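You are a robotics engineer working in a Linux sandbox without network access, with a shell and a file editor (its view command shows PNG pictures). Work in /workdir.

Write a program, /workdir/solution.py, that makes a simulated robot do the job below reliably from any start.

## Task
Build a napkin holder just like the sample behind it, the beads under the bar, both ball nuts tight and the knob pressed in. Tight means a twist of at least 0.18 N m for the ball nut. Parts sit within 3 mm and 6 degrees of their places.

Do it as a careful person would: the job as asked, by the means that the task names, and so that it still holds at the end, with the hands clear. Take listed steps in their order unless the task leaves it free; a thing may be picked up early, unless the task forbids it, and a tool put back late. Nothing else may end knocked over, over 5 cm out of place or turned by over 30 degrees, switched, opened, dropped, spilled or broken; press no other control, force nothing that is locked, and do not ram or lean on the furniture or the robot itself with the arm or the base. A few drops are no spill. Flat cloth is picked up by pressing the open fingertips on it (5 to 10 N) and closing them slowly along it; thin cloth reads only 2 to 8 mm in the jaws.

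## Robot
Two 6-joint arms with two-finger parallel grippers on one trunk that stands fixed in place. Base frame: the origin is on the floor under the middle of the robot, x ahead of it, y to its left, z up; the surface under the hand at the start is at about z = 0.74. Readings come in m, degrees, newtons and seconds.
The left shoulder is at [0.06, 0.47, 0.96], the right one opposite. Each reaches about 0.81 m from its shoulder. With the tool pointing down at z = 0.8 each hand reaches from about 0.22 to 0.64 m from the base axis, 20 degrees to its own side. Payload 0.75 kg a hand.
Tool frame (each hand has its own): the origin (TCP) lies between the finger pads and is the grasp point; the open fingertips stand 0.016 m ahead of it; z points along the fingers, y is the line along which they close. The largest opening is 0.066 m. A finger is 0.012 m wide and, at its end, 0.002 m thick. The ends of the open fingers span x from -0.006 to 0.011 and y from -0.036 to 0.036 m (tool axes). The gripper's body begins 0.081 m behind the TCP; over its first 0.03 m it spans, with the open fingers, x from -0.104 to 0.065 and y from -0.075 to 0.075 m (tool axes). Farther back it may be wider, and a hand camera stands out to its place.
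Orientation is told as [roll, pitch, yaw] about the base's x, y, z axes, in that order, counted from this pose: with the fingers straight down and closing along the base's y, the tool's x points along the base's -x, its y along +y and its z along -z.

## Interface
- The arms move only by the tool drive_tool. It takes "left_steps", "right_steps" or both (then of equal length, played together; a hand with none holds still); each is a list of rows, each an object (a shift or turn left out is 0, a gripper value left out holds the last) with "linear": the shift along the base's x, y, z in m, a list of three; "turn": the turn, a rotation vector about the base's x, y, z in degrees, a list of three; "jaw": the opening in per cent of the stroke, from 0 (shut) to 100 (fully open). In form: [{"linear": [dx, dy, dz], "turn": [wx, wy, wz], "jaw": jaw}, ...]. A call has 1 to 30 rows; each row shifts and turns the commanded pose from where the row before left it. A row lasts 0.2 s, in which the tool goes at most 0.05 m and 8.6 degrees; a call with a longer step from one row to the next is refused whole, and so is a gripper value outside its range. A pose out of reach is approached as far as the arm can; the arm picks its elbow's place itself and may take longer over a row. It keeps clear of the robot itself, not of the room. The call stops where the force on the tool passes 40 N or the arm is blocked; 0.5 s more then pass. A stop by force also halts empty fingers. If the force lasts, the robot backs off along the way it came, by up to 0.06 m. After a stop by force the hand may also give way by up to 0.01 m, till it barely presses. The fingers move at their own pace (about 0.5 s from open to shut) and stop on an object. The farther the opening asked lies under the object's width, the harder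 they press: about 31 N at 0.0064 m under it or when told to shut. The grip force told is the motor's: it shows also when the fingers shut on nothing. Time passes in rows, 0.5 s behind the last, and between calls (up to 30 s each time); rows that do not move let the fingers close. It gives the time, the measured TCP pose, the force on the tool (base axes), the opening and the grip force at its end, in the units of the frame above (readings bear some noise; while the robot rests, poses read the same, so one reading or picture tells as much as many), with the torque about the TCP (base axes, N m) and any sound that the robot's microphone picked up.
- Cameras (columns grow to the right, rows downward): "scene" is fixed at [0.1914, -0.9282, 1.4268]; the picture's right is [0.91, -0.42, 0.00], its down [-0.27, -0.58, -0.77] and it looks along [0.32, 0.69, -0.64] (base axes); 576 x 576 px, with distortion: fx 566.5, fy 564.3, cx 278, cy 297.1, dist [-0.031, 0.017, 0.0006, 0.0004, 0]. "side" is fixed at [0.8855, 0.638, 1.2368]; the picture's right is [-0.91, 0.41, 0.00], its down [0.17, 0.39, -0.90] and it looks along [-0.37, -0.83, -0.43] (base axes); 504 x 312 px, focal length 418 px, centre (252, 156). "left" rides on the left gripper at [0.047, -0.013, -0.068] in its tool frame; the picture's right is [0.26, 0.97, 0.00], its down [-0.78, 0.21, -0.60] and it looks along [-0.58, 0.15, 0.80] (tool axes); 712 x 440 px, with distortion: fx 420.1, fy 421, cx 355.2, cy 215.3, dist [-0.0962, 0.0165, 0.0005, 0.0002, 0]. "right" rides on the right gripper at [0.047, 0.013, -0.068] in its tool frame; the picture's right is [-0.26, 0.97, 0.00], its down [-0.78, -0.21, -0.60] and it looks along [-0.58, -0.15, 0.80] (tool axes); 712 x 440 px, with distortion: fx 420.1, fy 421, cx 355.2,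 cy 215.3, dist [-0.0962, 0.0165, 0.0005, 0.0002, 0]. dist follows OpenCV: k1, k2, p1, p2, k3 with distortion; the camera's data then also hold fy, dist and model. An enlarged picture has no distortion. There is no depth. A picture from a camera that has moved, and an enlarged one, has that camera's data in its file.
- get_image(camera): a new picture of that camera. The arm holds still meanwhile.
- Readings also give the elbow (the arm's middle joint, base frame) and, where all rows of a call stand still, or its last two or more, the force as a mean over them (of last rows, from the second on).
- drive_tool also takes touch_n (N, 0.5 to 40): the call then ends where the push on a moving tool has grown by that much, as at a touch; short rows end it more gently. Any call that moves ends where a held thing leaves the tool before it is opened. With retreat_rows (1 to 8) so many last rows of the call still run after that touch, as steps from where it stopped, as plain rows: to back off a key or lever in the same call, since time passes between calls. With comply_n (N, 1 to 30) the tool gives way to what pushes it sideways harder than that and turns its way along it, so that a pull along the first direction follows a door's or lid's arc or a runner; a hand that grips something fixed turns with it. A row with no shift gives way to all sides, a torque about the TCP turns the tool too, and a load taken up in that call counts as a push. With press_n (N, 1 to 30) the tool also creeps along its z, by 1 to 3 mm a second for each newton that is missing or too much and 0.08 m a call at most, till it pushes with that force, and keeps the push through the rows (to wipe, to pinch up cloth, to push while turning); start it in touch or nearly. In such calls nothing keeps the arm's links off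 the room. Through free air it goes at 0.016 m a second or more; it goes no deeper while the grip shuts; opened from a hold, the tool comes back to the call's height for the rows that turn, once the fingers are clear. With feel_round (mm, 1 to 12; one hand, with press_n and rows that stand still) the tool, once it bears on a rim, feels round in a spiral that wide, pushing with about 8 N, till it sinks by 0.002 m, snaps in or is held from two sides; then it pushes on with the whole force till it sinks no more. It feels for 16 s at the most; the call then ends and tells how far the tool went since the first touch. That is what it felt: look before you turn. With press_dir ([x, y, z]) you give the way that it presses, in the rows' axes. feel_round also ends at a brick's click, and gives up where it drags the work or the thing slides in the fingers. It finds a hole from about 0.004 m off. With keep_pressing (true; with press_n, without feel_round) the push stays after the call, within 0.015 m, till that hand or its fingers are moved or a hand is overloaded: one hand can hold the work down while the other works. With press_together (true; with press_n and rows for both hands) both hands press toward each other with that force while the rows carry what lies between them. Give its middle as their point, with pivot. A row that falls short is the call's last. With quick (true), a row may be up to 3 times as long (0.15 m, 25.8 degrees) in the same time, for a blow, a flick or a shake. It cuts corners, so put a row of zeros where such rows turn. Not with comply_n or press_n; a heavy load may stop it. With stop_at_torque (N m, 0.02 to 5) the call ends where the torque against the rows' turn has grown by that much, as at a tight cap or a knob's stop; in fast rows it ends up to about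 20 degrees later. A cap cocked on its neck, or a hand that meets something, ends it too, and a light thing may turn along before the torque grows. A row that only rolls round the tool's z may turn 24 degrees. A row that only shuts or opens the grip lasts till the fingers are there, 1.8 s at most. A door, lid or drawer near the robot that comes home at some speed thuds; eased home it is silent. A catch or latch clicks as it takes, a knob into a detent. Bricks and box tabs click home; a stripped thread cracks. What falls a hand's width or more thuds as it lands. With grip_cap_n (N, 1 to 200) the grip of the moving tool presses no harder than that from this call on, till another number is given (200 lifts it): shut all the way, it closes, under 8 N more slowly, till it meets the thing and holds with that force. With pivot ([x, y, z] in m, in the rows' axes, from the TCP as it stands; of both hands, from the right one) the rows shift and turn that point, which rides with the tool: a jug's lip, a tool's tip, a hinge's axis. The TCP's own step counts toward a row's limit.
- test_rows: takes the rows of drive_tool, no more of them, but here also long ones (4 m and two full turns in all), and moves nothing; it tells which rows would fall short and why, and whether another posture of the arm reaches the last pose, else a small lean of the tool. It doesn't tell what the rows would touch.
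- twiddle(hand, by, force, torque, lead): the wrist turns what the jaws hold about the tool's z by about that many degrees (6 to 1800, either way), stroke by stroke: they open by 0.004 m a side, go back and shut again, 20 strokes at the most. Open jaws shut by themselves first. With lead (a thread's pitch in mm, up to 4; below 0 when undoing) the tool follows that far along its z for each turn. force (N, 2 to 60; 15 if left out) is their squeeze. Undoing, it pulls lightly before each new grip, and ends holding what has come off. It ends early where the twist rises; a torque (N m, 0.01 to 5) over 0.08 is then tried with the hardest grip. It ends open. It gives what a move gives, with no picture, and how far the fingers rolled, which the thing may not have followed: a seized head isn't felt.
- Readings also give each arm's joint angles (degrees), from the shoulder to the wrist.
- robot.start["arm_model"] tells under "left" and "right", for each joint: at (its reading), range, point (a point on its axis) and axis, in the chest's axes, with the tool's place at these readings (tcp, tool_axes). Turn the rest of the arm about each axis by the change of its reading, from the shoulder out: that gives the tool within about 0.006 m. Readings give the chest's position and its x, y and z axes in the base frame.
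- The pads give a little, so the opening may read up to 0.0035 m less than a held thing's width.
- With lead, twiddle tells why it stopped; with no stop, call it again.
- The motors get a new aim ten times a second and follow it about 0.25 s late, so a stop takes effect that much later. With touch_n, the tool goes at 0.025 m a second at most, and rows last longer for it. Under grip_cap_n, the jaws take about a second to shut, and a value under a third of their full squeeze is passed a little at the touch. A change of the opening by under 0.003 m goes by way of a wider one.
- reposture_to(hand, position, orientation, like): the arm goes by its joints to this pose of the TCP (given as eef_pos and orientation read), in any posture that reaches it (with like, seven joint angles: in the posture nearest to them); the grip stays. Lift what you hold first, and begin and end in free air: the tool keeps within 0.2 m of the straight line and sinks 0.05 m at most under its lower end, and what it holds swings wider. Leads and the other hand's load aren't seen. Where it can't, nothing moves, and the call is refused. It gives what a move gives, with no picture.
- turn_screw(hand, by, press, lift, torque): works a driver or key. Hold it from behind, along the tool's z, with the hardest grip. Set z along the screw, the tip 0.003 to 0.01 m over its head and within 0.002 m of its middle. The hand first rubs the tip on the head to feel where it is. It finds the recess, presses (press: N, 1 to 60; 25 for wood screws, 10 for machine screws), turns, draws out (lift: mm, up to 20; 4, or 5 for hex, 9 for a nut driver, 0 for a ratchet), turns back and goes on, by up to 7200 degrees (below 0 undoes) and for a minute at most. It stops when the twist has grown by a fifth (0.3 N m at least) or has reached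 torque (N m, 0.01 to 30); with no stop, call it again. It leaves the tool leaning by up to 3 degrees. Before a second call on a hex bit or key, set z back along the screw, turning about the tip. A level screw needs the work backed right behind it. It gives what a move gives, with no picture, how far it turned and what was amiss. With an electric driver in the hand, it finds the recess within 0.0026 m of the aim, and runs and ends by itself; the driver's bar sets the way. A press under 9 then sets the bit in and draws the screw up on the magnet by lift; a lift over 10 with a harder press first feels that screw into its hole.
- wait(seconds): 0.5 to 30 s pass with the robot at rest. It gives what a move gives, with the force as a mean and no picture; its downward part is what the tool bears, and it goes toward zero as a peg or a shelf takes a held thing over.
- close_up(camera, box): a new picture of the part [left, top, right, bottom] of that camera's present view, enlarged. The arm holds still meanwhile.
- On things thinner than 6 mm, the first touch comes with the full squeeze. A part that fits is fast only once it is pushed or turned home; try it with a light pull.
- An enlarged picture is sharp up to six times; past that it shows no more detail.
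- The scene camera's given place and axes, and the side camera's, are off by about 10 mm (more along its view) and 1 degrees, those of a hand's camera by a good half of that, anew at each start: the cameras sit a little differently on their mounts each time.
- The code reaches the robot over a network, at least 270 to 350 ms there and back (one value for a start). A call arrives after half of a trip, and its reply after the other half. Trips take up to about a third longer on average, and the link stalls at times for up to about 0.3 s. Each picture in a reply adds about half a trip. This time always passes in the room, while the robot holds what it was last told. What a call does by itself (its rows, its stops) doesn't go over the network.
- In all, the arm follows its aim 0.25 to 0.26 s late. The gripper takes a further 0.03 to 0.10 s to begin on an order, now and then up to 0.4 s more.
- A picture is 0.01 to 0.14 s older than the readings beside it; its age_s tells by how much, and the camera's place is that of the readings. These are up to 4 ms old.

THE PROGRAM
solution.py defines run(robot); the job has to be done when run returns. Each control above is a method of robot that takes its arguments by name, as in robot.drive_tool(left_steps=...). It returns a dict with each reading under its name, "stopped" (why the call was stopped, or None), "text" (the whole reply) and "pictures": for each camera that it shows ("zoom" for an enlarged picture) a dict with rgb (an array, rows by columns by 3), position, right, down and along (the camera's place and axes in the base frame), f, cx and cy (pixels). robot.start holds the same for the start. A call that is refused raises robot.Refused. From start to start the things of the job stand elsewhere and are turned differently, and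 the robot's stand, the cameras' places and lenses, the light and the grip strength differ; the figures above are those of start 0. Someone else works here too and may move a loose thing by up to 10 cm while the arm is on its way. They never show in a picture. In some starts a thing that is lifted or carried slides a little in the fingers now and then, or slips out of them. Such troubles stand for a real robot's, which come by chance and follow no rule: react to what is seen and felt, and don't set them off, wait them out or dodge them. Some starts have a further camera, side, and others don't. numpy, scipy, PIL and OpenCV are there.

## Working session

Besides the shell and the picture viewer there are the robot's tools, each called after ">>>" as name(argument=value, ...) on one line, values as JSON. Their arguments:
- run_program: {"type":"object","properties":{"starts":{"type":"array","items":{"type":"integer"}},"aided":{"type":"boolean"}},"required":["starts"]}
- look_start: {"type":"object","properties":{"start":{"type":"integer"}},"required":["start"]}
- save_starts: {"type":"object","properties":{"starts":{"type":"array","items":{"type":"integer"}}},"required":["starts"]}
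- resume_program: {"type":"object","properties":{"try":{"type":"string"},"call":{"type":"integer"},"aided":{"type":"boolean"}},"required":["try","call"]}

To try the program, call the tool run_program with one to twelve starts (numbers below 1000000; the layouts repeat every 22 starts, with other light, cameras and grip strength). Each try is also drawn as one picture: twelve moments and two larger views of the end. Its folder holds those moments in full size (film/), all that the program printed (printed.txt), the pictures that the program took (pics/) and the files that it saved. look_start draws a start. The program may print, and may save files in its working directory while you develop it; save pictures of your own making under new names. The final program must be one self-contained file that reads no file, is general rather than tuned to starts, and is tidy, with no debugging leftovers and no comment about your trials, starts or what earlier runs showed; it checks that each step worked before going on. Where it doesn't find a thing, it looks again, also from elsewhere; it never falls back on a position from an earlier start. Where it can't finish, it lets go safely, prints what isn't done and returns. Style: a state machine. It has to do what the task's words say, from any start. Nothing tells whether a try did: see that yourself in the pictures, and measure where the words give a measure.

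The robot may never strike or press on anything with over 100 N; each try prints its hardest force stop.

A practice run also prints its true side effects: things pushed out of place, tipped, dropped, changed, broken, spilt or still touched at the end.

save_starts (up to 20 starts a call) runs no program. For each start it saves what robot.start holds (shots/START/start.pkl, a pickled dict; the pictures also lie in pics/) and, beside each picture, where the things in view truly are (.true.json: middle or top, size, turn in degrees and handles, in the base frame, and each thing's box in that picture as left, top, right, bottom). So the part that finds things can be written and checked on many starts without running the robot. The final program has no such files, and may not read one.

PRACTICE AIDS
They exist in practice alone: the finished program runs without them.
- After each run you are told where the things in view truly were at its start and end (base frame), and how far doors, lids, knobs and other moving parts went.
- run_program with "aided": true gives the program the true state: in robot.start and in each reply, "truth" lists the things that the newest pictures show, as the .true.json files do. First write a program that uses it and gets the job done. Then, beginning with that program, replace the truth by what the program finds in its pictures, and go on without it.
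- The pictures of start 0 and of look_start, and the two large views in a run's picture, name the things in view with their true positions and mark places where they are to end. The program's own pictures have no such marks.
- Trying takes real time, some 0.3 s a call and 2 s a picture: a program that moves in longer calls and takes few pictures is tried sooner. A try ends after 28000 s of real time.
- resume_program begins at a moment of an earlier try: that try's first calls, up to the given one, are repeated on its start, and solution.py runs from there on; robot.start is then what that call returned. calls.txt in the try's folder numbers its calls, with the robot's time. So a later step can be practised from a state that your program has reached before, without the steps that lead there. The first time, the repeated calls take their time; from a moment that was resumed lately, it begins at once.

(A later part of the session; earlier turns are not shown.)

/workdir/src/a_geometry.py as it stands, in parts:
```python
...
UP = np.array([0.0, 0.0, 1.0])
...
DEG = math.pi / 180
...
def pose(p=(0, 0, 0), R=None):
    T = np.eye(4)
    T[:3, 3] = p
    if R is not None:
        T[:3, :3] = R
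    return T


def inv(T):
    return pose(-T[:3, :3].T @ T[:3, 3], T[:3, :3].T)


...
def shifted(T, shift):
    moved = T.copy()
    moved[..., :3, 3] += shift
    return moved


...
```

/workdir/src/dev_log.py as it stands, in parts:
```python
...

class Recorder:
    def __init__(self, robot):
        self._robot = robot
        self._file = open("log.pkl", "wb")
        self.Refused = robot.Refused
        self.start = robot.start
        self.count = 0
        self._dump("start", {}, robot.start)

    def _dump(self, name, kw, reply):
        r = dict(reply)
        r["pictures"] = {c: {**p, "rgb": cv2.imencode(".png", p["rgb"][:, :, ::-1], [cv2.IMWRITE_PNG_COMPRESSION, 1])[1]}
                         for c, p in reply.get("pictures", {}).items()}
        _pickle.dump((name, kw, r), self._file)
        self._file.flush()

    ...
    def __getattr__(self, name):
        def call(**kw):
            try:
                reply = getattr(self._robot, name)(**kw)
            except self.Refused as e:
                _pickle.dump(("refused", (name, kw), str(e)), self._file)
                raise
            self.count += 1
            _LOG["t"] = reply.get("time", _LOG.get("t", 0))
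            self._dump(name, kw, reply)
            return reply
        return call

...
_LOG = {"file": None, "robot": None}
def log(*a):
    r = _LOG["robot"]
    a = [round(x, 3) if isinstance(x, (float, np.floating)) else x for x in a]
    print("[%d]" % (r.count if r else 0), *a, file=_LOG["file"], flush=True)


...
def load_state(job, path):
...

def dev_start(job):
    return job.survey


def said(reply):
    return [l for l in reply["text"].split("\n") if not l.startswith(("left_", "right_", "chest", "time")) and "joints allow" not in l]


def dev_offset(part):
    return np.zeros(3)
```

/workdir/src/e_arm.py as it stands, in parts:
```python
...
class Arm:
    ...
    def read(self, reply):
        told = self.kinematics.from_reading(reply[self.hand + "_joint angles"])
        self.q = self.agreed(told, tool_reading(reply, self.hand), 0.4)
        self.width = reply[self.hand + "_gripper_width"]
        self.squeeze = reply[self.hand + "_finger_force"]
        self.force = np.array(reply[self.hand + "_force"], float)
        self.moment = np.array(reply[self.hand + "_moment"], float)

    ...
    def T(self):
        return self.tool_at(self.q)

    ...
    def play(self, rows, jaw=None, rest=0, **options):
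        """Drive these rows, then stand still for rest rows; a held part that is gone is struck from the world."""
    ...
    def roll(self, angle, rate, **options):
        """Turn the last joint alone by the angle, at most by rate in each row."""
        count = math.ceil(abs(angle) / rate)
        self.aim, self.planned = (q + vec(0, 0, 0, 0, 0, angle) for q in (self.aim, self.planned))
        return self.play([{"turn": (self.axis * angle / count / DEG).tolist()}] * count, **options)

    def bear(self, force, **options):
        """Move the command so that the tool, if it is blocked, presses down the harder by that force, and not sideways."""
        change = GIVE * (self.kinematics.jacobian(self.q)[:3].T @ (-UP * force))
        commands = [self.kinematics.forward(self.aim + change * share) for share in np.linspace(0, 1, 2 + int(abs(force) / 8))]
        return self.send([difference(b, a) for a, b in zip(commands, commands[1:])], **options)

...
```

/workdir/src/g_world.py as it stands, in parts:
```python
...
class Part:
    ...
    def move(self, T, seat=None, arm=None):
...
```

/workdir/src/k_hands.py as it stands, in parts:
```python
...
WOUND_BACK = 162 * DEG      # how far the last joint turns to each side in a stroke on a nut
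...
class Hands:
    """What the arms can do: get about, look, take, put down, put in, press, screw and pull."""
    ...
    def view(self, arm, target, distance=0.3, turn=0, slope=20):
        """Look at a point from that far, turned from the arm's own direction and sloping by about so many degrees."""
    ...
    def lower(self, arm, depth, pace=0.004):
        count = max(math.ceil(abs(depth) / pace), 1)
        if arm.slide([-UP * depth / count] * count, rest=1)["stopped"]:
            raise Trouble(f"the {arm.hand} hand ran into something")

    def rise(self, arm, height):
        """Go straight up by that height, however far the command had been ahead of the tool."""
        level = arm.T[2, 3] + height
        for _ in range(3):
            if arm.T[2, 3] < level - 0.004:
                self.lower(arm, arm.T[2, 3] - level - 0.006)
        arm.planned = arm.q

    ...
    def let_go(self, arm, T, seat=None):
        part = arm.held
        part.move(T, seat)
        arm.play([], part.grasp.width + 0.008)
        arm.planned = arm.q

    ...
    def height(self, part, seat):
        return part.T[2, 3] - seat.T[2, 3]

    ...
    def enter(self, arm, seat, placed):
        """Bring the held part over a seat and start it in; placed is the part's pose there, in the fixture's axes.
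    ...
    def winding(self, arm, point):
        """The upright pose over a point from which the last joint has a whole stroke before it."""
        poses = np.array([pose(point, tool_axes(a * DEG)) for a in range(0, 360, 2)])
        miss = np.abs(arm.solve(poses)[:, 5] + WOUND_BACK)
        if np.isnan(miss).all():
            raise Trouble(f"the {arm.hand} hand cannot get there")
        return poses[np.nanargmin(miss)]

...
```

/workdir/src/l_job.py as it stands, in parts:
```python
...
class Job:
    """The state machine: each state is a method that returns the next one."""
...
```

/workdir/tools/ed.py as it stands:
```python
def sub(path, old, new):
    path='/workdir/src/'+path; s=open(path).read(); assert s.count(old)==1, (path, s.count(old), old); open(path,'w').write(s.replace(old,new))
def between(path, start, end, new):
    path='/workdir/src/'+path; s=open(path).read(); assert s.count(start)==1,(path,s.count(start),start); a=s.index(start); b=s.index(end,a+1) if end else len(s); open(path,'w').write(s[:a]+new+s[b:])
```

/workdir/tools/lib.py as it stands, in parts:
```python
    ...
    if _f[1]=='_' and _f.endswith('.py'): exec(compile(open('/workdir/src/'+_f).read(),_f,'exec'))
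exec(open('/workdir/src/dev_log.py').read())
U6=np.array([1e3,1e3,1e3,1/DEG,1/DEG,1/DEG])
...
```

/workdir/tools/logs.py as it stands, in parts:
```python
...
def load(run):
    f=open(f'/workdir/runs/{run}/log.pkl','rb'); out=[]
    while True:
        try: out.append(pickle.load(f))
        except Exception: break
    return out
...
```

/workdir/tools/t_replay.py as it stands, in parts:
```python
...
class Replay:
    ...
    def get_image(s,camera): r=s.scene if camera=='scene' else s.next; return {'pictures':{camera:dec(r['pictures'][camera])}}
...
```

```bash
cd /workdir; python tools/t_calls.py 019_start13 864 949 | cut -c1-190; nproc
```

```text
864 r 2 cmd [-0.6 -0.9 -1.9] [-0.2  0.2  0. ] got [-0.4 -0.6 -2.2] q [  54.2   27.9   87.7    0.8   63.9 -162. ] F [1.  0.9 3.7] w23.0 t1731.8 
865 r 2 cmd [ 0.   0.  -2.3] [0. 0. 0.] got [0. 0. 0.] q [  54.2   27.9   87.7    0.8   63.9 -162. ] F [1.4 0.8 8.2] w23.0 t1733.1 
866 r 2 cmd [ 0.   0.  -2.3] [0. 0. 0.] got [ 0.   0.1 -0.1] q [  54.2   27.9   87.7    0.8   63.8 -162. ] F [-1.3 -2.4 10.2] w23.0 t1734.3 
867 r 2 cmd [ 0.   0.  -2.3] [0. 0. 0.] got [0.1 0.  0. ] q [  54.2   27.9   87.7    0.8   63.8 -162. ] F [-1.4 -3.2 12.5] w23.0 t1735.6 
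868 r 2 cmd [ 0.   0.  -2.3] [0. 0. 0.] got [ 0.1  0.4 -0.8] q [  54.2   27.9   87.9    0.8   63.4 -162. ] F [-1.7 -3.1 15.6] w22.8 t1736.9 
869 r 24 cmd [0. 0. 0.] [  -1.8    4.2 -323.9] got [ 0.1  0.  -2.1] q [ 54.2  28.2  87.9   0.7  63.3 161.6] F [-2.4 -4.  14.5] w22.8 t1742.5 
870 r 1 cmd [0. 0. 0.] [0 0 0] got [-0.9 -1.4 -8.4] q [ 54.2  28.9  88.4   0.7  62.5 162.2] F [0.9 0.  1.8] w32.8 t1743.8 
871 r 14 cmd [0. 0. 0.] [  1.8  -4.2 324.2] got [-1.1 -0.8 -1.7] q [  54.2   29.1   88.5    0.9   62.6 -161.3] F [0.7 0.7 1.2] w32.8 t1747.5 
873 r 1 cmd [0. 0. 0.] [0 0 0] got [-0.8 -0.2 -0.4] q [  54.3   29.1   88.6    0.7   62.7 -161.5] F [-2.6 -1.   0.1] w20.7 t1749.4 
874 r 17 cmd [0. 0. 0.] [  -1.8    4.2 -323.5] got [-3.3 -0.1 -0.9] q [ 54.5  29.2  88.6   1.2  63.2 160.9] F [-1.8 -1.   4.3] w20.7 t1756.5 
875 r 1 cmd [0. 0. 0.] [0 0 0] got [ 1.8 -0.8  0.2] q [ 54.5  29.2  88.6   0.6  63.1 161.5] F [-0.9 -2.6  0.7] w32.5 t1757.7 
876 r 14 cmd [0. 0. 0.] [  1.8  -4.2 323.5] got [-0.2  0.5 -0.3] q [  54.4   29.3   88.6    0.8   63.  -161.3] F [-1.4 -2.7  0.7] w32.5 t1761.4 
878 r 1 cmd [0. 0. 0.] [0 0 0] got [-0.1  1.9 -0.7] q [  54.6   29.3   88.6    0.7   62.5 -161.6] F [-0.2  0.7  0.5] w20.6 t1763.7 
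879 r 17 cmd [0. 0. 0.] [  -1.8    4.2 -323.6] got [-0.2 -1.1 -1. ] q [ 54.5  29.4  88.6   0.8  62.7 161. ] F [ 0.1  0.4 -0.1] w20.5 t1769.2 
880 r 1 cmd [0. 0. 0.] [0 0 0] got [ 0.2 -0.4  0. ] q [ 54.5  29.4  88.6   0.7  62.8 161.4] F [-0.5 -1.4  0.1] w33.4 t1770.4 
881 r 14 cmd [0. 0. 0.] [  1.8  -4.2 323.3] got [ 0.  -0.1 -0.1] q [  54.5   29.4   88.6    0.8   62.8 -161. ] F [0.4 1.  1.3] w33.4 t1774.1 
883 r 30 cmd [  43.2 -372.2  173. ] [   0.6    2.8 -204.3] got [  46.5 -367.9  175.3] q [  1.   -8.2 105.7   0.9  82.9 -11.4] F [ 4.3 -0.1  0.8] w33.4 t1781.7 
884 r 16 cmd [-109.9 -107.1   23.4] [   0.9    1.  -105.5] got [-108.4 -108.3   26.7] q [-26.5 -24.9 115.7   0.5  89.3  66.8] F [ 3.5 -1.3  2.7] w33.4 t1785.8 
900 r 28 cmd [ 64.  426.8 -90.5] [ -3.8   3.4 192.6] got [ 61.  422.1 -95.8] q [ 51.6  15.1  89.8  -2.2  77.4 -45.8] F [-2.9 -3.2 -0.6] w66.0 t1802.0 
902 r 18 cmd [ -0.2  55.6 -50.2] [  2.4   1.2 117.9] got [ -0.7  54.8 -51. ] q [  54.8   24.3   85.7    0.5   69.8 -161.3] F [-2.9 -3.1  0.4] w32.9 t1807.3 
904 r 5 cmd [ -2.   -5.3 -26.4] [-1.1  1.5 -0.7] got [  0.6  -2.8 -20.7] q [  54.3   25.8   87.5    1.    66.9 -162. ] F [1.7 0.3 1.9] w32.9 t1809.7 
905 r 8 cmd [0.5 2.3 0.4] [0. 0. 0.] got [ 0.7  2.3 -0.6] q [  54.4   26.4   86.6    1.    67.4 -162. ] F [0.  0.2 2. ] w32.9 t1812.2 
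906 r 5 cmd [  0.    0.1 -19.1] [0. 0. 0.] got [ -0.1   0.2 -17.8] q [  54.4   27.8   88.1    1.    64.5 -162. ] F [-0.3  0.5  1.9] w32.9 t1814.1 
907 r 2 cmd [ 0.   0.  -0.9] [0. 0. 0.] got [ 0.   0.  -1.7] q [  54.4   27.9   88.1    1.    64.4 -162. ] F [1.  0.3 1.8] w32.9 t1815.3 
908 r 1 cmd [0. 0. 0.] [ 0. -0.  0.] got [-0.2 -0.2 -0.2] q [  54.4   27.9   88.2    1.    64.4 -162. ] F [0.3 0.2 1.1] w32.9 t1816.4 
910 r 1 cmd [0. 0. 0.] [0 0 0] got [-0.2 -0.1 -0.2] q [  54.4   27.9   88.2    1.    64.4 -162. ] F [1.1 1.5 4.4] w23.7 t1818.3 
911 r 17 cmd [0. 0. 0.] [  -5.1    3.5 -323.9] got [-0.3 -0.4 -0.8] q [ 54.4  28.   88.2   1.1  64.4 161.7] F [1.3 0.6 3.9] w23.7 t1823.0 
912 r 1 cmd [0. 0. 0.] [0 0 0] got [0.3 0.4 0. ] q [ 54.4  28.   88.3   1.1  64.1 162. ] F [ 1.5  2.8 -0.6] w33.5 t1825.4 
913 r 14 cmd [0. 0. 0.] [  5.1  -3.5 324. ] got [-1.4 -1.5 -1.7] q [  54.4   28.2   88.3    1.2   64.6 -161.1] F [-2.8 -1.9  0.6] w33.5 t1829.1 
915 r 1 cmd [0. 0. 0.] [0 0 0] got [-0.2  0.2 -0.2] q [  54.5   28.2   88.3    1.1   64.6 -161.4] F [-1.9 -1.6  2.3] w23.0 t1831.0 
916 r 17 cmd [0. 0. 0.] [  -5.1    3.5 -323.4] got [-2.4  0.6 -0.9] q [ 54.7  28.3  88.4   1.2  64.7 161.4] F [-1.7 -2.1  2.5] w23.0 t1838.1 
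917 r 1 cmd [0. 0. 0.] [0 0 0] got [ 1.4  1.8 -0.4] q [ 54.7  28.3  88.4   1.2  64.1 161.6] F [1.7 1.5 0.2] w33.0 t1839.3 
918 r 14 cmd [0. 0. 0.] [  5.1  -3.5 323.6] got [-0.2 -1.9 -0.2] q [  54.6   28.3   88.4    1.1   64.5 -161.1] F [ 0.2 -0.4  1.2] w33.0 t1843.0 
920 r 1 cmd [0. 0. 0.] [0 0 0] got [-1.2  0.5  0.1] q [  54.8   28.4   88.4    1.2   64.6 -162. ] F [-1.4 -1.3  0.1] w22.8 t1844.9 
921 r 17 cmd [0. 0. 0.] [  -5.1    3.5 -323.9] got [ 0.3 -0.1 -0.7] q [ 54.7  28.4  88.4   1.3  64.4 161.2] F [-1.8 -0.1  0.4] w22.8 t1850.8 
922 r 1 cmd [0. 0. 0.] [0 0 0] got [-0.2 -0.8 -0.1] q [ 54.7  28.4  88.4   1.2  64.7 161.7] F [-0.5 -2.6 -0.9] w32.9 t1852.0 
923 r 14 cmd [0. 0. 0.] [  5.1  -3.5 323.6] got [0.8 0.4 0.1] q [  54.6   28.4   88.4    1.2   64.5 -161.3] F [0.6 0.1 0.6] w32.9 t1855.7 
925 r 1 cmd [0. 0. 0.] [0 0 0] got [-0.8  0.2  0.3] q [  54.7   28.4   88.4    1.3   64.6 -161.6] F [-0.6 -1.6 -0.2] w22.6 t1857.6 
926 r 17 cmd [0. 0. 0.] [  -5.1    3.5 -323.5] got [ 0.9  0.1 -0.7] q [54.6 28.5 88.4  1.3 64.4 66.1] F [0.6 2.1 2. ] w22.6 t1862.8 stopped in row 13 (right hand): the torque grew by the amo
927 r 1 cmd [0. 0. 0.] [0 0 0] got [0.3 0.4 0. ] q [54.6 28.5 88.4  1.3 64.3 65.8] F [1.6 1.8 0. ] w32.8 t1864.1 
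928 r 10 cmd [0. 0. 0.] [  4.4  -0.9 227.8] got [ 0.3 -2.5  1.6] q [  54.6   28.6   87.8    0.6   65.7 -161.5] F [-1.1 -3.3  1.4] w32.8 t1867.1 
930 r 1 cmd [0. 0. 0.] [0 0 0] got [ 0.3  1.  -0.2] q [  54.7   28.7   87.8    0.5   65.5 -161.7] F [-1.5 -2.7 -0.5] w23.6 t1869.0 
931 r 17 cmd [0. 0. 0.] [  -6.2    1.3 -323.6] got [-0.6  0.4 -0.3] q [  54.8   28.8   87.7    0.6   65.6 -143.2] F [2.3 0.7 1.2] w22.9 t1870.4 stopped in row 3 (right hand): the torque grew
932 r 1 cmd [0. 0. 0.] [0 0 0] got [ 0.7  0.6 -0.2] q [  54.8   28.8   87.7    0.6   65.3 -144.1] F [2.5 2.3 1.4] w32.6 t1872.0 
933 r 1 cmd [0. 0. 0.] [ 0.4  0.1 17.9] got [-0.8 -0.9  0.1] q [  54.8   28.7   87.7    0.6   65.6 -161.8] F [-0.1  1.5  0.1] w32.6 t1873.1 
935 r 1 cmd [0. 0. 0.] [0 0 0] got [ 0.   0.2 -0.1] q [  54.7   28.7   87.7    0.9   65.5 -162.2] F [2.1 0.8 0.1] w23.7 t1875.0 
936 r 17 cmd [0. 0. 0.] [  -7.3   -2.5 -324.1] got [-0.4  0.4 -0.1] q [  54.8   28.7   87.8    0.8   65.4 -155.5] F [0.2 1.7 0.9] w22.9 t1876.3 stopped in row 2 (right hand): the torque grew
937 r 1 cmd [0. 0. 0.] [0 0 0] got [-1.1 -0.8  0. ] q [  54.8   28.7   87.8    0.9   65.7 -156.3] F [-2.1 -1.6 -0.7] w32.8 t1877.5 
938 r 1 cmd [0. 0. 0.] [0.1 0.  5.7] got [0.  0.  0.1] q [  54.8   28.7   87.8    0.9   65.7 -161.7] F [-1.  -1.3 -0.2] w32.8 t1878.8 
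940 r 1 cmd [0. 0. 0.] [0 0 0] got [-0.2  0.3  0. ] q [  54.8   28.7   87.8    1.    65.7 -161.8] F [0.  0.1 0.2] w23.4 t1880.7 
941 r 17 cmd [0. 0. 0.] [  -5.3   -1.7 -323.7] got [ 0.9  0.  -0.3] q [  54.7   28.8   87.8    1.    65.5 -138.4] F [-1.2 -2.8  0.5] w22.6 t1882.2 stopped in row 3 (right hand): the torque g
942 r 1 cmd [0. 0. 0.] [0 0 0] got [0.3 0.1 0. ] q [  54.7   28.8   87.8    1.    65.5 -138.6] F [ 1.6  0.6 -0.3] w32.6 t1883.4 
943 r 1 cmd [0. 0. 0.] [ 0.3 -0.4 23.4] got [ 1.1 -0.7  0. ] q [  54.7   28.8   87.8    0.5   65.4 -161.2] F [ 0.5 -0.7 -0.4] w32.6 t1884.5 
945 r 1 cmd [0. 0. 0.] [0 0 0] got [-0.8  1.  -0.1] q [  54.9   28.8   87.8    0.5   65.3 -161.6] F [ 1.   1.  -0.5] w23.1 t1886.4 
946 r 17 cmd [0. 0. 0.] [  -3.6    5.  -323.5] got [-0.7  1.1  0. ] q [  55.    28.8   87.8    0.7   65.1 -154.5] F [-1.2  1.7  3.6] w23.1 t1887.7 stopped in row 2 (right hand): the torque g
947 r 1 cmd [0. 0. 0.] [0 0 0] got [-0.2 -1.3  0. ] q [  55.    28.8   87.8    0.5   65.5 -155.2] F [-1.2 -2.3 -0.7] w32.6 t1889.0 
948 r 1 cmd [0. 0. 0.] [0.1 0.1 6.8] got [0.  0.9 0. ] q [  55.    28.8   87.8    0.6   65.3 -162. ] F [-0.5  0.1 -0.4] w32.6 t1890.1 
2
```

```bash
cd /workdir/tools; RAW=1 python t_z.py 019_start13 150 1 4 872 877 882 909 914 919 924 929 934 939 944 949
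```

```text
(no output)
```

View /workdir/view/out.png

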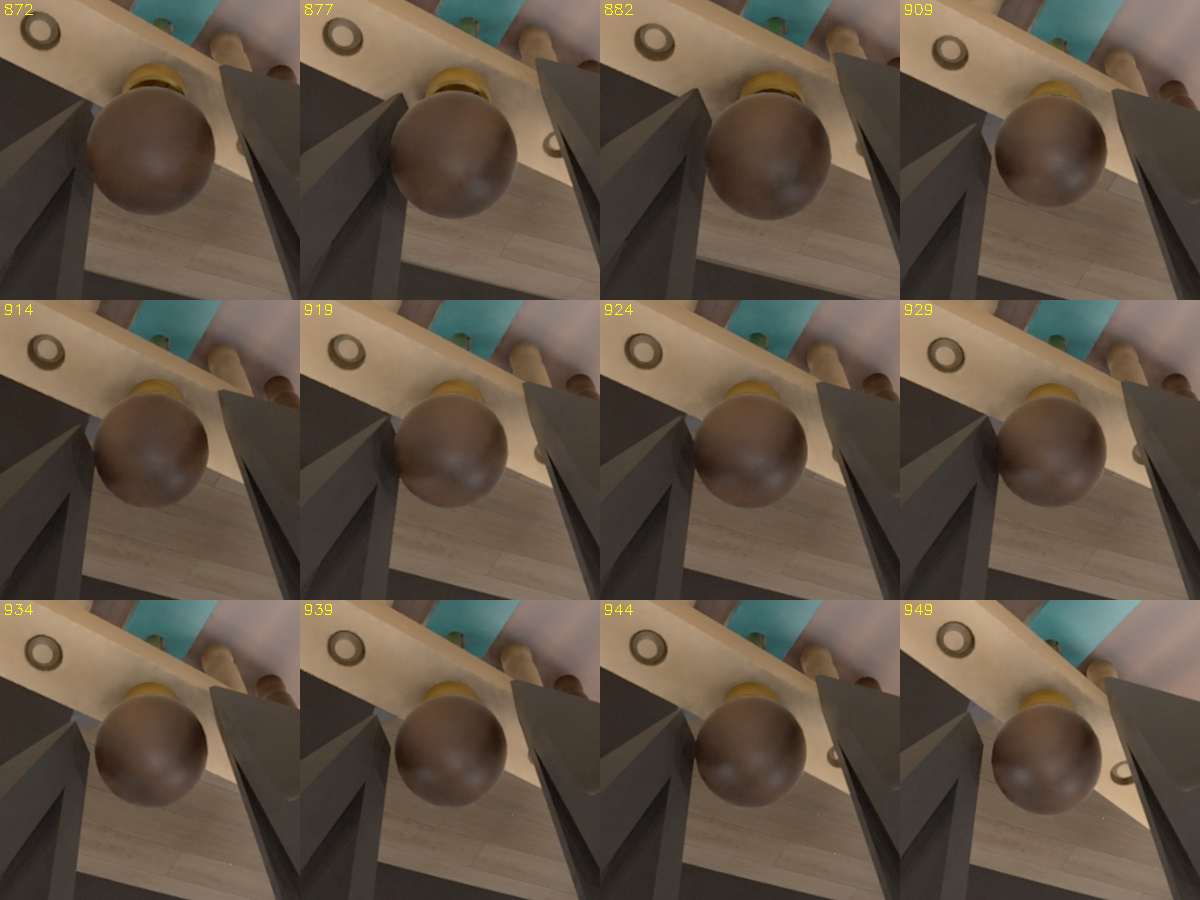

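```bash
cd /workdir; for s in 6 21 18; do grep -n "MOVE ball" runs/019_start$s/out.txt | head -1; done; grep -B3 -A3 "MOVE ball" runs/019_start6/out.txt | head -12; ls runs/019_start6 | grep "snap_05[5-9]"; sed -n '1,3p;570,580p' runs/019_start6/calls.txt | cut -c1-150; cat tools/build.sh; sed -n 1,60p src/c_shapes.py
```

```text
896:[559] MOVE ball nut right 0.0/0.0 True [ 0.27 -0.25  0.77] [ 0.38 -0.15  0.85]
566:[613] MOVE ball nut right 0.6/0.6 True [ 0.29 -0.37  0.77] [ 0.34 -0.14  0.85]
663:[698] MOVE ball nut right 0.0/0.0 True [ 0.37 -0.45  0.77] [ 0.3  -0.11  0.85]
[559] inspect collar 0.89 0.89/108 [ 0.02  0.27 -0.43 -0.46 -0.3  -0.  ]
[559] CHECK collar -0.4
[559] STATE choose t=1082 cpu=32
[559] MOVE ball nut right 0.0/0.0 True [ 0.27 -0.25  0.77] [ 0.38 -0.15  0.85]
[559] STATE pick t=1082 cpu=32
[559] go left [0.26 0.57 1.05] room 24 2 1
[560]   ! left None {'stops so far': '1, the hardest at 40 N'} [ 3.4 -0.1  2.1] w 23.9
--
[659] inspect ball nut 0.87 0.88/64 [ 0.81 -0.05  0.41  0.04  0.58  0.  ]
[659] CHECK ball nut 0.4
[659] STATE choose t=1287 cpu=35
[659] MOVE ball nut right 0.9/1.4 True [ 0.27 -0.37  0.77] [0.36 0.01 0.85]
snap_0557_check.pkl
snap_0559_choose.pkl
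snap_0559_pick.pkl
snap_0569_carry.pkl
snap_0582_screw.pkl
1 4.0 s drive_tool
2 8.5 s drive_tool
3 8.8 s get_image
570 1114.9 s drive_tool
571 1115.2 s get_image
572 1117.2 s drive_tool
573 1117.5 s get_image
574 1120.1 s drive_tool
575 1122.5 s drive_tool
576 1124.3 s drive_tool
577 1125.5 s drive_tool
578 1126.8 s drive_tool
579 1128.0 s drive_tool
580 1129.2 s drive_tool
#!/bin/bash
# build.sh [dev file]: without an argument, the final program
cd /workdir
if [ -z "$1" ]; then cat src/[a-z]_*.py > solution.py; else cat src/[a-z]_*.py src/dev_log.py "$@" > solution.py; fi
python3 -c "import ast;ast.parse(open('/workdir/solution.py').read())"


# ---------------------------------------------------------------- the kit, in mm

TABLE_Z = 0.740
TRAY_Z = TABLE_Z + 16 * MM
BASE_Z = TABLE_Z + 20 * MM
ROD_X, ROD_TOP = 80 * MM, 91.5 * MM
HOLES_Y = vec(-60, -31, 31, 60) * MM
SLOT_Y = -70 * MM
PLINTH_Z = TABLE_Z + 40 * MM


def mm(*values):
    return np.array(values, float) * MM


def slot_shape():
    shape = Shape().box(mm(-40, -7.4, 0), mm(40, 7.4, 11.8), bottom=False)
    for k in (-1, 1):
        shape.line(mm(-35.5, 3.5 * k, 11.8), mm(35.5, 3.5 * k, 11.8), UP, UP, darker=vec(0, -k, 0))
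        shape.line(mm(35.5 * k, -3.5, 11.8), mm(35.5 * k, 3.5, 11.8), UP, UP, darker=vec(-k, 0, 0))
    return shape


def base_shape():
    shape = block_shape(98, 78, 20)
    for x in (-ROD_X, ROD_X):
        for y in HOLES_Y:
            shape.circle(vec(x, y, 0), 4 * MM, hole=True)
        shape.round(mm((2.75, 2), (2.75, 90.5), (1.8, 91.5)), (x, 0, 0), 0.002).post(2.9 * MM, 0, ROD_TOP, (x, 0, 0))
        shape.circle(vec(x, 0, ROD_TOP), 1.8 * MM, n=10)
    return shape


def block_shape(half_x, half_y, height):
    return Shape().box(mm(-half_x, -half_y, -height), mm(half_x, half_y, 0), bottom=False, step=0.004)


def peg_shape():
    return Shape().post(2.5 * MM, 0, 10 * MM)


def spindle_shape():
    half = [(6.45, 13.3), (6.15, 15.3), (5, 19.4), (6.15, 23.4), (6.5, 25.4), (6.5, 30)]
    tenon = [(4, 30), (4, 39), (2.5, 40.5)]
    shape = Shape().round(mm(*[(r, -z) for r, z in half[::-1]], *half))
    shape.round(mm(*tenon)).round(mm(*[(r, -z) for r, z in tenon[::-1]]))
    for k in (-1, 1):
        shape.circle(mm(0, 0, 30 * k), 6.5 * MM, k).circle(mm(0, 0, 40.5 * k), 2.5 * MM, k, n=10)
        shape.post(6.5 * MM, 24.5 * MM * k, 30 * MM * k)
    return shape.post(6.5 * MM, -15 * MM, 15 * MM).post(5.3 * MM, -25 * MM, 25 * MM).post(4 * MM, -40 * MM, 40 * MM)


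def collar_shape():
    shape = Shape().round(mm((7.3, -4), (8, -3.3), (8, 3.3), (7.3, 4)), step=0.0007)
    for k in (-1, 1):
        shape.circle(mm(0, 0, 4 * k), 3.5 * MM, k, hole=True)
        shape.rim(4 * k * MM, 7.3 * MM, UP * k, vec(1, 0, k)).rim(3.3 * k * MM, 8 * MM, vec(1, 0, k), vec(1, 0, 0))
        shape.post(7.3 * MM, 4 * k * MM, 3.3 * k * MM, top_radius=8 * MM)
```

```bash
cd /workdir; sed -n 60,130p src/c_shapes.py; cat src/h_finding.py src/d_calibration.py; python - <<'E'
import json,glob
f=sorted(glob.glob('shots/21/pics/*right*.true.json'))[0]
d=json.load(open(f)); print(json.dumps(d)[:1500])
E
```

```text
        shape.post(7.3 * MM, 4 * k * MM, 3.3 * k * MM, top_radius=8 * MM)
    return shape.post(8 * MM, -3.3 * MM, 3.3 * MM)


def bead_shape():
    shape = Shape().ball(mm(0, 0, 0), 9.22 * MM, -6 * MM, 6 * MM)
    for k in (-1, 1):
        shape.circle(mm(0, 0, 6 * k), 3.4 * MM, k, hole=True).rim(6 * k * MM, 7 * MM, UP * k, vec(1, 0, 0.8 * k))
        shape.post(7 * MM, 6 * k * MM, 0, top_radius=9.2 * MM)
    return shape


def strip_shape(half_length, half_width, holes):
    shape = Shape().box(mm(-half_length, -half_width, -6), mm(half_length, half_width, 6))
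    for x, radius in holes:
        for k in (-1, 1):
            shape.circle(mm(x, 0, 6 * k), radius * MM, k, hole=True)
    return shape


def rail_shape():
    return strip_shape(75, 11, [(0, 3.6), (-31, 4.2), (31, 4.2), (-60, 4.2), (60, 4.2)])


def bar_shape():
    return strip_shape(94, 12, [(0, 3.6), (-80, 3.8), (80, 3.8)])


def plate_shape():
    return Shape().box(mm(-35, -3, -14), mm(35, 3, 14))


def nut_shape():
    shape = Shape().ball(mm(0, 0, 0), 12.5 * MM, -10.3 * MM).round(mm((7, -12.5), (7, -10.4)), step=0.0005)
    shape.circle(mm(0, 0, -12.5), 7 * MM, -1, n=28).circle(mm(0, 0, -12.5), 3.2 * MM, -1, hole=True)
    for k in (-1, 1):
        shape.post(12.5 * MM, 0, 7 * MM * k, top_radius=10.4 * MM).post(10.4 * MM, 7 * MM * k, 12 * MM * k, top_radius=4.5 * MM)
    return shape


def knob_shape():
    shape = Shape().round(mm((3, -8), (4, -7), (4, 0)))
    shape.round(mm((8, 0), (8, 3), (5, 6), (5, 10), (11, 13), (11, 20.5), (10.3, 22.2), (8.5, 23)))
    outward = vec(1, 0, 0)
    shape.rim(0, 8 * MM, -UP, outward).rim(13 * MM, 11 * MM, vec(1, 0, -2), outward)
    shape.rim(22.6 * MM, 9.8 * MM, vec(1, 0, 2), vec(2, 0, 1))
    return shape.post(11 * MM, 13 * MM, 22.5 * MM).post(8 * MM, 0, 3 * MM).post(4.5 * MM, -8 * MM, 13 * MM)


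def finger_edges(width):
    """The outline of the two fingers that their own camera sees, in the tool's axes."""
    shape = Shape()
    for k in (-1, 1):
        def at(x, y, z):
            return vec(x * MM, k * (width / 2 + y * MM), z * MM)
        inward, front = vec(0, -k, 0), vec(1, 0, 0)
        near, far = at(8.1, 0.07, 16), at(-1.9, 0.07, 16)
        shape.line(near, far, inward, inward, 0.0005, -UP).line(far, at(-15.8, 3.9, -24), inward, inward, 0.0007, front)
        shape.line(at(8.1, 1.6, 16), at(16.25, 18.9, -24), front, front, 0.0007, inward)
        shape.line(near, at(16.06, 3.9, -24), inward, inward, 0.001)
    return shape


def finger_solids(width):
    tip = mm((8.1, 0, 16), (-1.9, 0, 16), (8.1, 1.6, 16), (-1.9, 1.6, 16),
             (17.5, 4.4, -30), (-18, 4.4, -30), (17.5, 21.5, -30), (-18, 21.5, -30))
    root = mm((17.5, 4.4, -30), (-18, 4.4, -30), (17.5, 24, -28), (-18, 24, -28), (24, 12, -34),
              (26, 12, -60), (26, 36, -60), (24, 33, -34), (-24, 5, -60), (-24, 36, -60))
    return [(corners + vec(0, width / 2, 0)) * vec(1, k, 1) for k in (-1, 1) for corners in (tip, root)]


# ---------------------------------------------------------------- finding things in pictures

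JITTER = [mm(0, 0, 0), mm(4, 0, 0), mm(-4, 0, 0), mm(0, 4, 0), mm(0, -4, 0)]


def around(point, distance):
    """The corners of the square of table that reaches that far from the point."""
    return vec(point[0] - distance, point[1] - distance, TABLE_Z), vec(point[0] + distance, point[1] + distance, TRAY_Z)


def tiles(view, pixels):
    """Boxes, each a third of the view across, that between them cover these pixels."""
    size = vec(view.width, view.height) // 3
    last = vec(view.width, view.height) - size
    pixels = pixels[view.shows(pixels)]
    corners = np.array(list(itertools.product(*(np.linspace(0, end, 33).round() for end in last))))
    low, high = corners + 10 * (corners > 0), corners + size - 10 * (corners < last)
    inside = ((pixels > low[:, None]) & (pixels < high[:, None])).all(2)
    left, weight, boxes = inside.any(0), 1 / inside.sum(0).clip(1) ** 2, []
    while left.any():
        best = (inside[:, left] @ weight[left]).argmax()
        left &= ~inside[best]
        boxes.append([int(edge) for edge in (*corners[best], *(corners[best] + size))])
    return boxes


def share(view, tint, size):
    """For each pixel, how much of the square of that many pixels around it has the tint."""
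    return cv2.blur(view.tinted(tint).astype(np.float32), (size, size))


def within(view, pixels):
    """What the view shows inside the outline of these pixels."""
    mask = np.zeros(view.blind.shape, np.uint8)
    if len(pixels) > 2:
        cv2.fillConvexPoly(mask, cv2.convexHull(np.round(pixels).astype(np.int32)), 1)
    return cv2.erode(mask, np.ones((3, 3), np.uint8)) > view.blind


def spot_fixture(views, fixture, members, corners, taken):
    """The best fit of a fixture between two corners that lies on none of the fixtures taken, or None."""
    coarse = overhead(views, corners[0] - mm(150, 150, 0), corners[1] + mm(150, 150, 0), 0.003)
    if fixture.tint is TEAL:
        gate = share(coarse, TEAL, 25) > 0.02
    else:
        gate = share(coarse, fixture.tint, 35) > 0.35
    for other in taken:
        gate &= ~coarse.covered(other.members[0][0].solids, other.T)
    poses = [pose((0, 0, fixture.level), R) for R in turns(4, 180)]
    fits = []
    for _, pixel, index in sweep(coarse, members, poses, gate, 5):
        T = pose(coarse.on_level(pixel, fixture.level)[0], poses[index][:3, :3])
        if all(norm((T - fit.T)[:2, 3]) > 0.02 for fit in fits):
            fine = overhead(views, *around(T[:3, 3], 0.23), 0.0015)
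            both = [locate(fine, members, T @ pose(R=R), spread((0.005, 0.005, 0.004), (0.7, 0.7, 2))) for R in HALF_TURNS[:2]]
            fits.append(max(both, key=lambda fit: fit.merit))
            if fits[-1].support > 0.8:
                break
    return max((fit for fit in fits if fit.support > 0.6 and fit.count > 100), key=lambda fit: fit.merit, default=None)


def match_part(view, world, part, T, doubt, wide=True):
    """Fit a part near T; the fit's worth joins how well its edges and its colour agree."""
    fit = locate(view, part.members, T, doubt, world.screens(view, T, part.kind.length / 2 + 0.01, part), wide)
    inside = within(view, fit.pixels)
    colour = view.tinted(part.kind.tint)[inside].sum() / (inside.sum() + 1)
    fit.worth = fit.support * min(1.0, 0.4 + colour) * min(1.0, 0.5 + fit.count / 50) - 0.008 * fit.cost
    return fit


def identify(view, world, relief, part, pixel, turned):
    """The best fit of a loose part whose middle is seen near the pixel, turned about as the pose turned tells."""
    kind, guesses, fits = part.kind, [], []
    for level, shift in itertools.product((TABLE_Z, TRAY_Z), JITTER):
        T = relief.lay(kind, pose(view.on_level(pixel, level + turned[2, 3])[0] + shift, turned[:3, :3]))
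        T = pose(view.on_level(pixel, T[2, 3])[0], T[:3, :3])
        if all(abs(T[2, 3] - other[2, 3]) > 0.003 or norm(difference(T, other)[3:]) > 5 * DEG for other in guesses):
            guesses.append(T)
    for T in guesses:
        tilt = 0.3 if np.abs(T[2, :3]).max() > 0.9999 else 4
        fit = match_part(view, world, part, T, spread((0.003, 0.003, 0.001), (tilt, tilt, 2 if kind.length > 0.05 else 8)),
                         kind.length > 0.1)
        rest = min((abs(relief.lay(kind, shifted(fit.T, shift / 2))[2, 3] - fit.T[2, 3]) for shift in JITTER))
        fit.worth -= min(0.3, 20 * max(rest - 0.003, 0))
        fits.append(fit)
    return max(fits, key=lambda fit: fit.worth)


def spot_part(view, world, part, rests, most, zone):
    """The fits of a loose part in an overhead view, the best first: away from all known parts, and where zone is true."""
    kind = part.kind
    solids = [(thing, apply(thing.T @ M, corners)) for thing in world.things(part) for shape, M in thing.members
              for corners in shape.solids]
    known = view.covered([c for thing, c in solids if isinstance(thing, Part) or c[:, 2].max() > TABLE_Z + 0.035], SAME)
    free = view.tinted(kind.tint) & (cv2.dilate(known.astype(np.uint8), np.ones((5, 5), np.uint8)) == 0)
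    gate = cv2.dilate((cv2.blur(free.astype(np.float32), (5, 5)) > 0.6).astype(np.uint8), np.ones((11, 11), np.uint8)) > known
    v, u = np.mgrid[4:view.height:8, 4:view.width:8]
    gate &= np.kron(zone(view.on_level(np.c_[u.ravel(), v.ravel()], TABLE_Z + 0.01)).reshape(u.shape), np.ones((8, 8), bool))
    poses = kind.resting(rests)
    places = sweep(view, part.members, [shifted(T, UP * (TABLE_Z + 0.008)) for T in poses], gate, most)
    relief = Relief(world.things(part)) if places else None
    fits = [identify(view, world, relief, part, pixel, poses[index]) for _, pixel, index in places]
    for fit in fits:
        inside = within(view, fit.pixels)
        fit.worth -= known[inside].sum() / (inside.sum() + 1) / 2
    return sorted(fits, key=lambda fit: -fit.worth)


# ---------------------------------------------------------------- calibration


class Belief:
    """A joint Gaussian belief about named groups of numbers, fed with seen poses."""

    def __init__(self):
        self.mean, self.covariance, self.slots = np.zeros(0), np.zeros((0, 0)), {}

    def __getitem__(self, name):
        return self.mean[self.slots[name]]

    def reset(self, name, mean, sigma):
        if name not in self.slots:
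            self.slots[name] = np.arange(len(mean)) + len(self.mean)
            self.mean = np.pad(self.mean, (0, len(mean)))
            self.covariance = np.pad(self.covariance, (0, len(mean)))
        slot = self.slots[name]
        self.mean[slot] = mean
        self.covariance[slot] = self.covariance[:, slot] = 0
        self.loosen(name, sigma)

    def loosen(self, name, sigma):
        self.covariance[self.slots[name], self.slots[name]] += np.square(sigma)

    def linearise(self, function, names, at=None):
        """A pose as a function of the named groups: its value, and how it is nudged by each number of the belief."""
        values = (self.mean if at is None else at).copy()
        T = function(*(values[self.slots[name]] for name in names))
        J = np.zeros((6, len(values)))
        for i in np.concatenate([self.slots[name] for name in names]):
            values[i] += 1e-5
            other = function(*(values[self.slots[name]] for name in names))
            values[i] -= 1e-5
            turn = other[:3, :3] @ T[:3, :3].T
            J[:, i] = np.r_[other[:3, 3] - T[:3, 3], turn[2, 1], turn[0, 2], turn[1, 0]] / 1e-5
        return T, J

    def predict(self, function, names):
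        T, J = self.linearise(function, names)
        return T, J @ self.covariance @ J.T

    def update(self, function, names, seen, noise, gate=math.inf, at=None):
        """Take in a seen value of the pose, unless it is too unlikely; tells how unlikely it was."""
        around = self.mean if at is None else at
        for _ in range(2 if at is None else 1):
            T, J = self.linearise(function, names, around)
            miss = difference(seen, T) - J @ (self.mean - around)
            S = np.linalg.inv(J @ self.covariance @ J.T + noise)
            gain = self.covariance @ J.T @ S
            around = self.mean + gain @ miss
        surprise = float(miss @ S @ miss)
        if surprise < gate:
            self.mean = around
            keep = np.eye(len(around)) - gain @ J
            self.covariance = keep @ self.covariance @ keep.T + gain @ noise @ gain.T
        return surprise


def level_pose(place, z):
    return pose((place[0], place[1], z), rot_z(place[2]))


def camera_pose(picture):
    u, _, vt = np.linalg.svd(np.c_[picture["right"], picture["down"], picture["along"]])
    return pose(picture["position"], u @ vt)


def tool_reading(reply, hand):
    turn = Rotation.from_euler("xyz", reply[hand + "_orientation"], degrees=True).as_matrix()
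    return pose(reply[hand + "_eef_pos"], turn @ TOOL_DOWN)
{"time_s": 0.0, "things": [{"name": "holder base", "centre": [0.429, -0.132, 0.796], "size": [0.196, 0.156, 0.111], "yaw": 9.0, "tilt": 0, "foot_top_z": [0.74, 0.851], "box": [306, -17, 509, 239]}, {"name": "teal bead", "centre": [0.307, 0.201, 0.762], "size": [0.019, 0.018, 0.012], "yaw": -89.0, "tilt": 0, "foot_top_z": [0.756, 0.768]}, {"name": "teal bead", "centre": [0.309, 0.145, 0.762], "size": [0.019, 0.018, 0.012], "yaw": -89.0, "tilt": 0, "foot_top_z": [0.756, 0.768]}, {"name": "teal weight bar", "centre": [0.555, -0.436, 0.76], "size": [0.188, 0.024, 0.012], "yaw": 146.0, "tilt": 10, "foot_top_z": [0.74, 0.781], "box": [203, 232, 231, 331]}, {"name": "name plate", "centre": [0.524, 0.122, 0.774], "size": [0.07, 0.006, 0.028], "yaw": -89.0, "tilt": 0, "foot_top_z": [0.76, 0.788], "box": [687, 126, 726, 143]}, {"name": "dark spindle", "centre": [0.452, 0.204, 0.786], "size": [0.013, 0.013, 0.081], "yaw": -89.0, "tilt": 0, "foot_top_z": [0.745, 0.826]}, {"name": "dark spindle", "centre": [0.456, 0.036, 0.786], "size": [0.013, 0.013, 0.081], "yaw": -89.0, "tilt": 0, "foot_top_z": [0.745, 0.826], "box": [590, 90, 640, 127]}, {"name": "dark spindle", "centre": [0.383, 0.147, 0.786], "size": [0.013, 0.013, 0.081], "yaw": -89.0, "tilt": 0, "foot_top_z": [0.745, 0.826], "box": [705, -12, 719, -3]}, {"name": "dark spindle", "centre": [0.385, 0.091, 0.786], "size": [0.013, 0.013, 0.081], "yaw": -89.0, "tilt": 0, "foot_top_z": [0.745, 0.826], "box": [645, -2, 711, 27]}, {"name":
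```

```bash
cd /workdir/tools; python - <<'E'
from ed import *
sub('e_arm.py','count = math.ceil(abs(angle) / rate)','count = max(math.ceil(abs(angle) / rate), 1)')
s=open('/workdir/src/dev_log.py').read()
s=s.replace('''        self.start = robot.start
''','''        self.start = robot.start
        self.now = robot.start
        if RESUME:
            self.start = _pickle.load(open("/workdir/runs/%s/log.pkl" % RESUME[0], "rb"))[2]
            for p in self.start["pictures"].values():
                p["rgb"] = cv2.imdecode(p["rgb"], 1)[:, :, ::-1].copy()
''').replace('''self._dump("start", {}, robot.start)''','''self._dump("start", {}, self.start)
        if RESUME:
            self.count = RESUME[1]''').replace('''            self._dump(name, kw, reply)
''','''            self._dump(name, kw, reply)
            _LOG["reply"] = reply
''').replace('''class Recorder:''','''RESUME = None


class Recorder:''').replace('''def dev_start(job):
    return job.survey''','''def dev_start(job):
    if RESUME:
        return load_state(job, "/workdir/runs/%s/snap_%04d_%s.pkl" % RESUME)
    return job.survey


def truth(*names):
    t = _LOG["reply"].get("truth") or []
    t = t.get("things", []) if isinstance(t, dict) else t
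    return [{k: v for k, v in x.items() if k not in ("size", "box", "foot_top_z")} for x in t if any(n in x["name"] for n in names)]''')
open('/workdir/src/dev_log.py','w').write(s)
E
cat > /workdir/exp/n1.py <<'E'

RESUME = ("019_start6", 559, "choose")
_N = {"n": 0}


def peek(job, arm, tag):
    job.robot.get_image(camera=arm.hand)
    log(tag, "q6 %.1f" % (arm.q[5] / DEG), "tcp", (arm.T - job.seat.T)[:3, 3] * 1e3, "F", arm.force, "M", arm.moment, "w %.1f/%.0f" % (arm.width * 1e3, arm.squeeze), truth("nut", "base"))


def start_nut(self, arm, seat):
    nut = arm.held
    R = self.winding(arm, seat.T[:3, 3] + UP * seat.entries[0])[:3, :3]
    placed = pose(seat.T[:3, 3], R @ nut.local[:3, :3])
    self.enter(arm, seat, inv(seat.fixture.T) @ placed)
    log("on", (nut.T - seat.T)[:3, 3] * 1e3, arm.force)
    arm.roll(WOUND_BACK - arm.q[5], 14 * DEG)
    log("turned", (nut.T - seat.T)[:3, 3] * 1e3, arm.force)
    self.let_go(arm, shifted(seat.T, UP * self.height(nut, seat)), seat)
Hands.start_nut = start_nut


def screw(job):
    arm, seat, hands = job.arm, job.seat, job.hands
    _N["n"] += 1
    for k in range(12):
        arm.roll(-WOUND_BACK - arm.q[5], 23.5 * DEG)
        over = arm.T[2, 3] - seat.T[2, 3]
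        peek(job, arm, "back")
        if k == 0:
            log(_LOG["reply"].get("truth"))
        if over < 0.001:
            hands.lower(arm, over - 0.004)
        arm.play([], 0.0)
        r = arm.roll(WOUND_BACK - arm.q[5], 20 * DEG, stop_at_torque=0.1)
        peek(job, arm, "rolled %s" % bool(r["stopped"]))
        arm.play([], 0.033)
        if r["stopped"]:
            break
    arm.roll(-WOUND_BACK - arm.q[5], 23.5 * DEG)
    arm.play([], 0.0)
    peek(job, arm, "gripped")
    if _N["n"] == 1:
        for press in (0, 10, 10):
            if press:
                arm.bear(press, rest=2)
            for k in range(7):
                arm.roll(6 * DEG, 2 * DEG, rest=2)
                peek(job, arm, "tw")
        arm.roll(-3 * DEG, DEG)
        arm.bear(-20)
    else:
        arm.bear(14, rest=2)
        for level in (0.2, 0.25, 0.3, 0.35):
            r = arm.roll(40 * DEG, 2 * DEG, stop_at_torque=level)
            log(said(r))
            peek(job, arm, "level %.2f %s" % (level, bool(r["stopped"])))
            arm.roll(-5 * DEG, DEG, rest=1)
            peek(job, arm, "eased")
        arm.bear(-14)
    arm.play([], 0.033)
    arm.planned = arm.q
    hands.rise(arm, 0.03)
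    for turn in (0, 50):
        hands.view(arm, job.world.base.T[:3, 3], 0.3, turn, 30)
    log(truth("nut", "base"))
    seat.part.move(seat.T, seat)
    seat.done = True
    return job.choose
Job.screw = screw
Job.shift_base = lambda job: (setattr(job.planner, "pulls", lambda: []), job.choose)[1]
PATIENCE = 1
E
cd /workdir; tools/build.sh exp/n1.py
```

```text
(no output)
```

>>> resume_program(try="019_start6", call=559, aided=true)

```text
start 6: the program ran to its end; ended at 1719 s after 333 calls; force stops 1, the hardest at 40 N; side effects: none; picture: runs/020_start6/film.png
truly, at the start (base frame, m): holder base middle [0.406, -0.067, 0.796], turned 84.0 degrees; teal bead middle [0.288, 0.305, 0.762], turned -123.0 degrees; teal bead middle [0.306, 0.263, 0.762], turned -90.0 degrees; teal weight bar middle [0.476, -0.313, 0.762], turned -89.0 degrees; name plate middle [0.521, 0.235, 0.774], turned -90.0 degrees; dark spindle middle [0.451, 0.319, 0.786], turned -90.0 degrees; dark spindle middle [0.451, 0.151, 0.786], turned -90.0 degrees; dark spindle middle [0.381, 0.263, 0.786], turned -90.0 degrees; dark spindle middle [0.381, 0.207, 0.786], turned -90.0 degrees; pale spindle middle [0.451, 0.263, 0.786], turned -90.0 degrees; pale spindle middle [0.451, 0.207, 0.786], turned -90.0 degrees; pale spindle middle [0.381, 0.319, 0.786], turned -90.0 degrees; pale spindle middle [0.381, 0.151, 0.786], turned -90.0 degrees; top rail middle [0.561, -0.342, 0.755], turned -55.0 degrees; top rail middle [0.349, -0.385, 0.762], turned 74.0 degrees; brass collar middle [0.29, -0.006, 0.744], turned -122.0 degrees
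truly, at the end (base frame, m): holder base middle [0.38, -0.055, 0.796], turned 92.0 degrees; teal bead middle [0.382, -0.134, 0.766], turned 103.0 degrees; teal bead middle [0.377, 0.025, 0.766], turned -42.0 degrees; teal weight bar middle [0.379, -0.054, 0.778], turned -88.0 degrees; name plate middle [0.45, -0.052, 0.778], turned -88.0 degrees; dark spindle middle [0.437, 0.027, 0.79], turned -88.0 degrees; dark spindle middle [0.322, -0.137, 0.79], turned 180.0 degrees; dark spindle middle [0.442, -0.133, 0.79], turned -91.0 degrees; dark spindle middle [0.317, 0.023, 0.79], turned -118.0 degrees; pale spindle middle [0.346, 0.024, 0.79], turned -59.0 degrees; pale spindle middle [0.351, -0.136, 0.79], turned -27.0 degrees; pale spindle middle [0.408, 0.026, 0.79], turned -73.0 degrees; pale spindle middle [0.413, -0.134, 0.79], turned -27.0 degrees; top rail middle [0.376, 0.025, 0.826], turned 2.0 degrees; top rail middle [0.382, -0.134, 0.826], turned 3.0 degrees; brass collar middle [0.382, -0.135, 0.836], turned -165.0 degrees
the base is not where it was
Not done: knob
```

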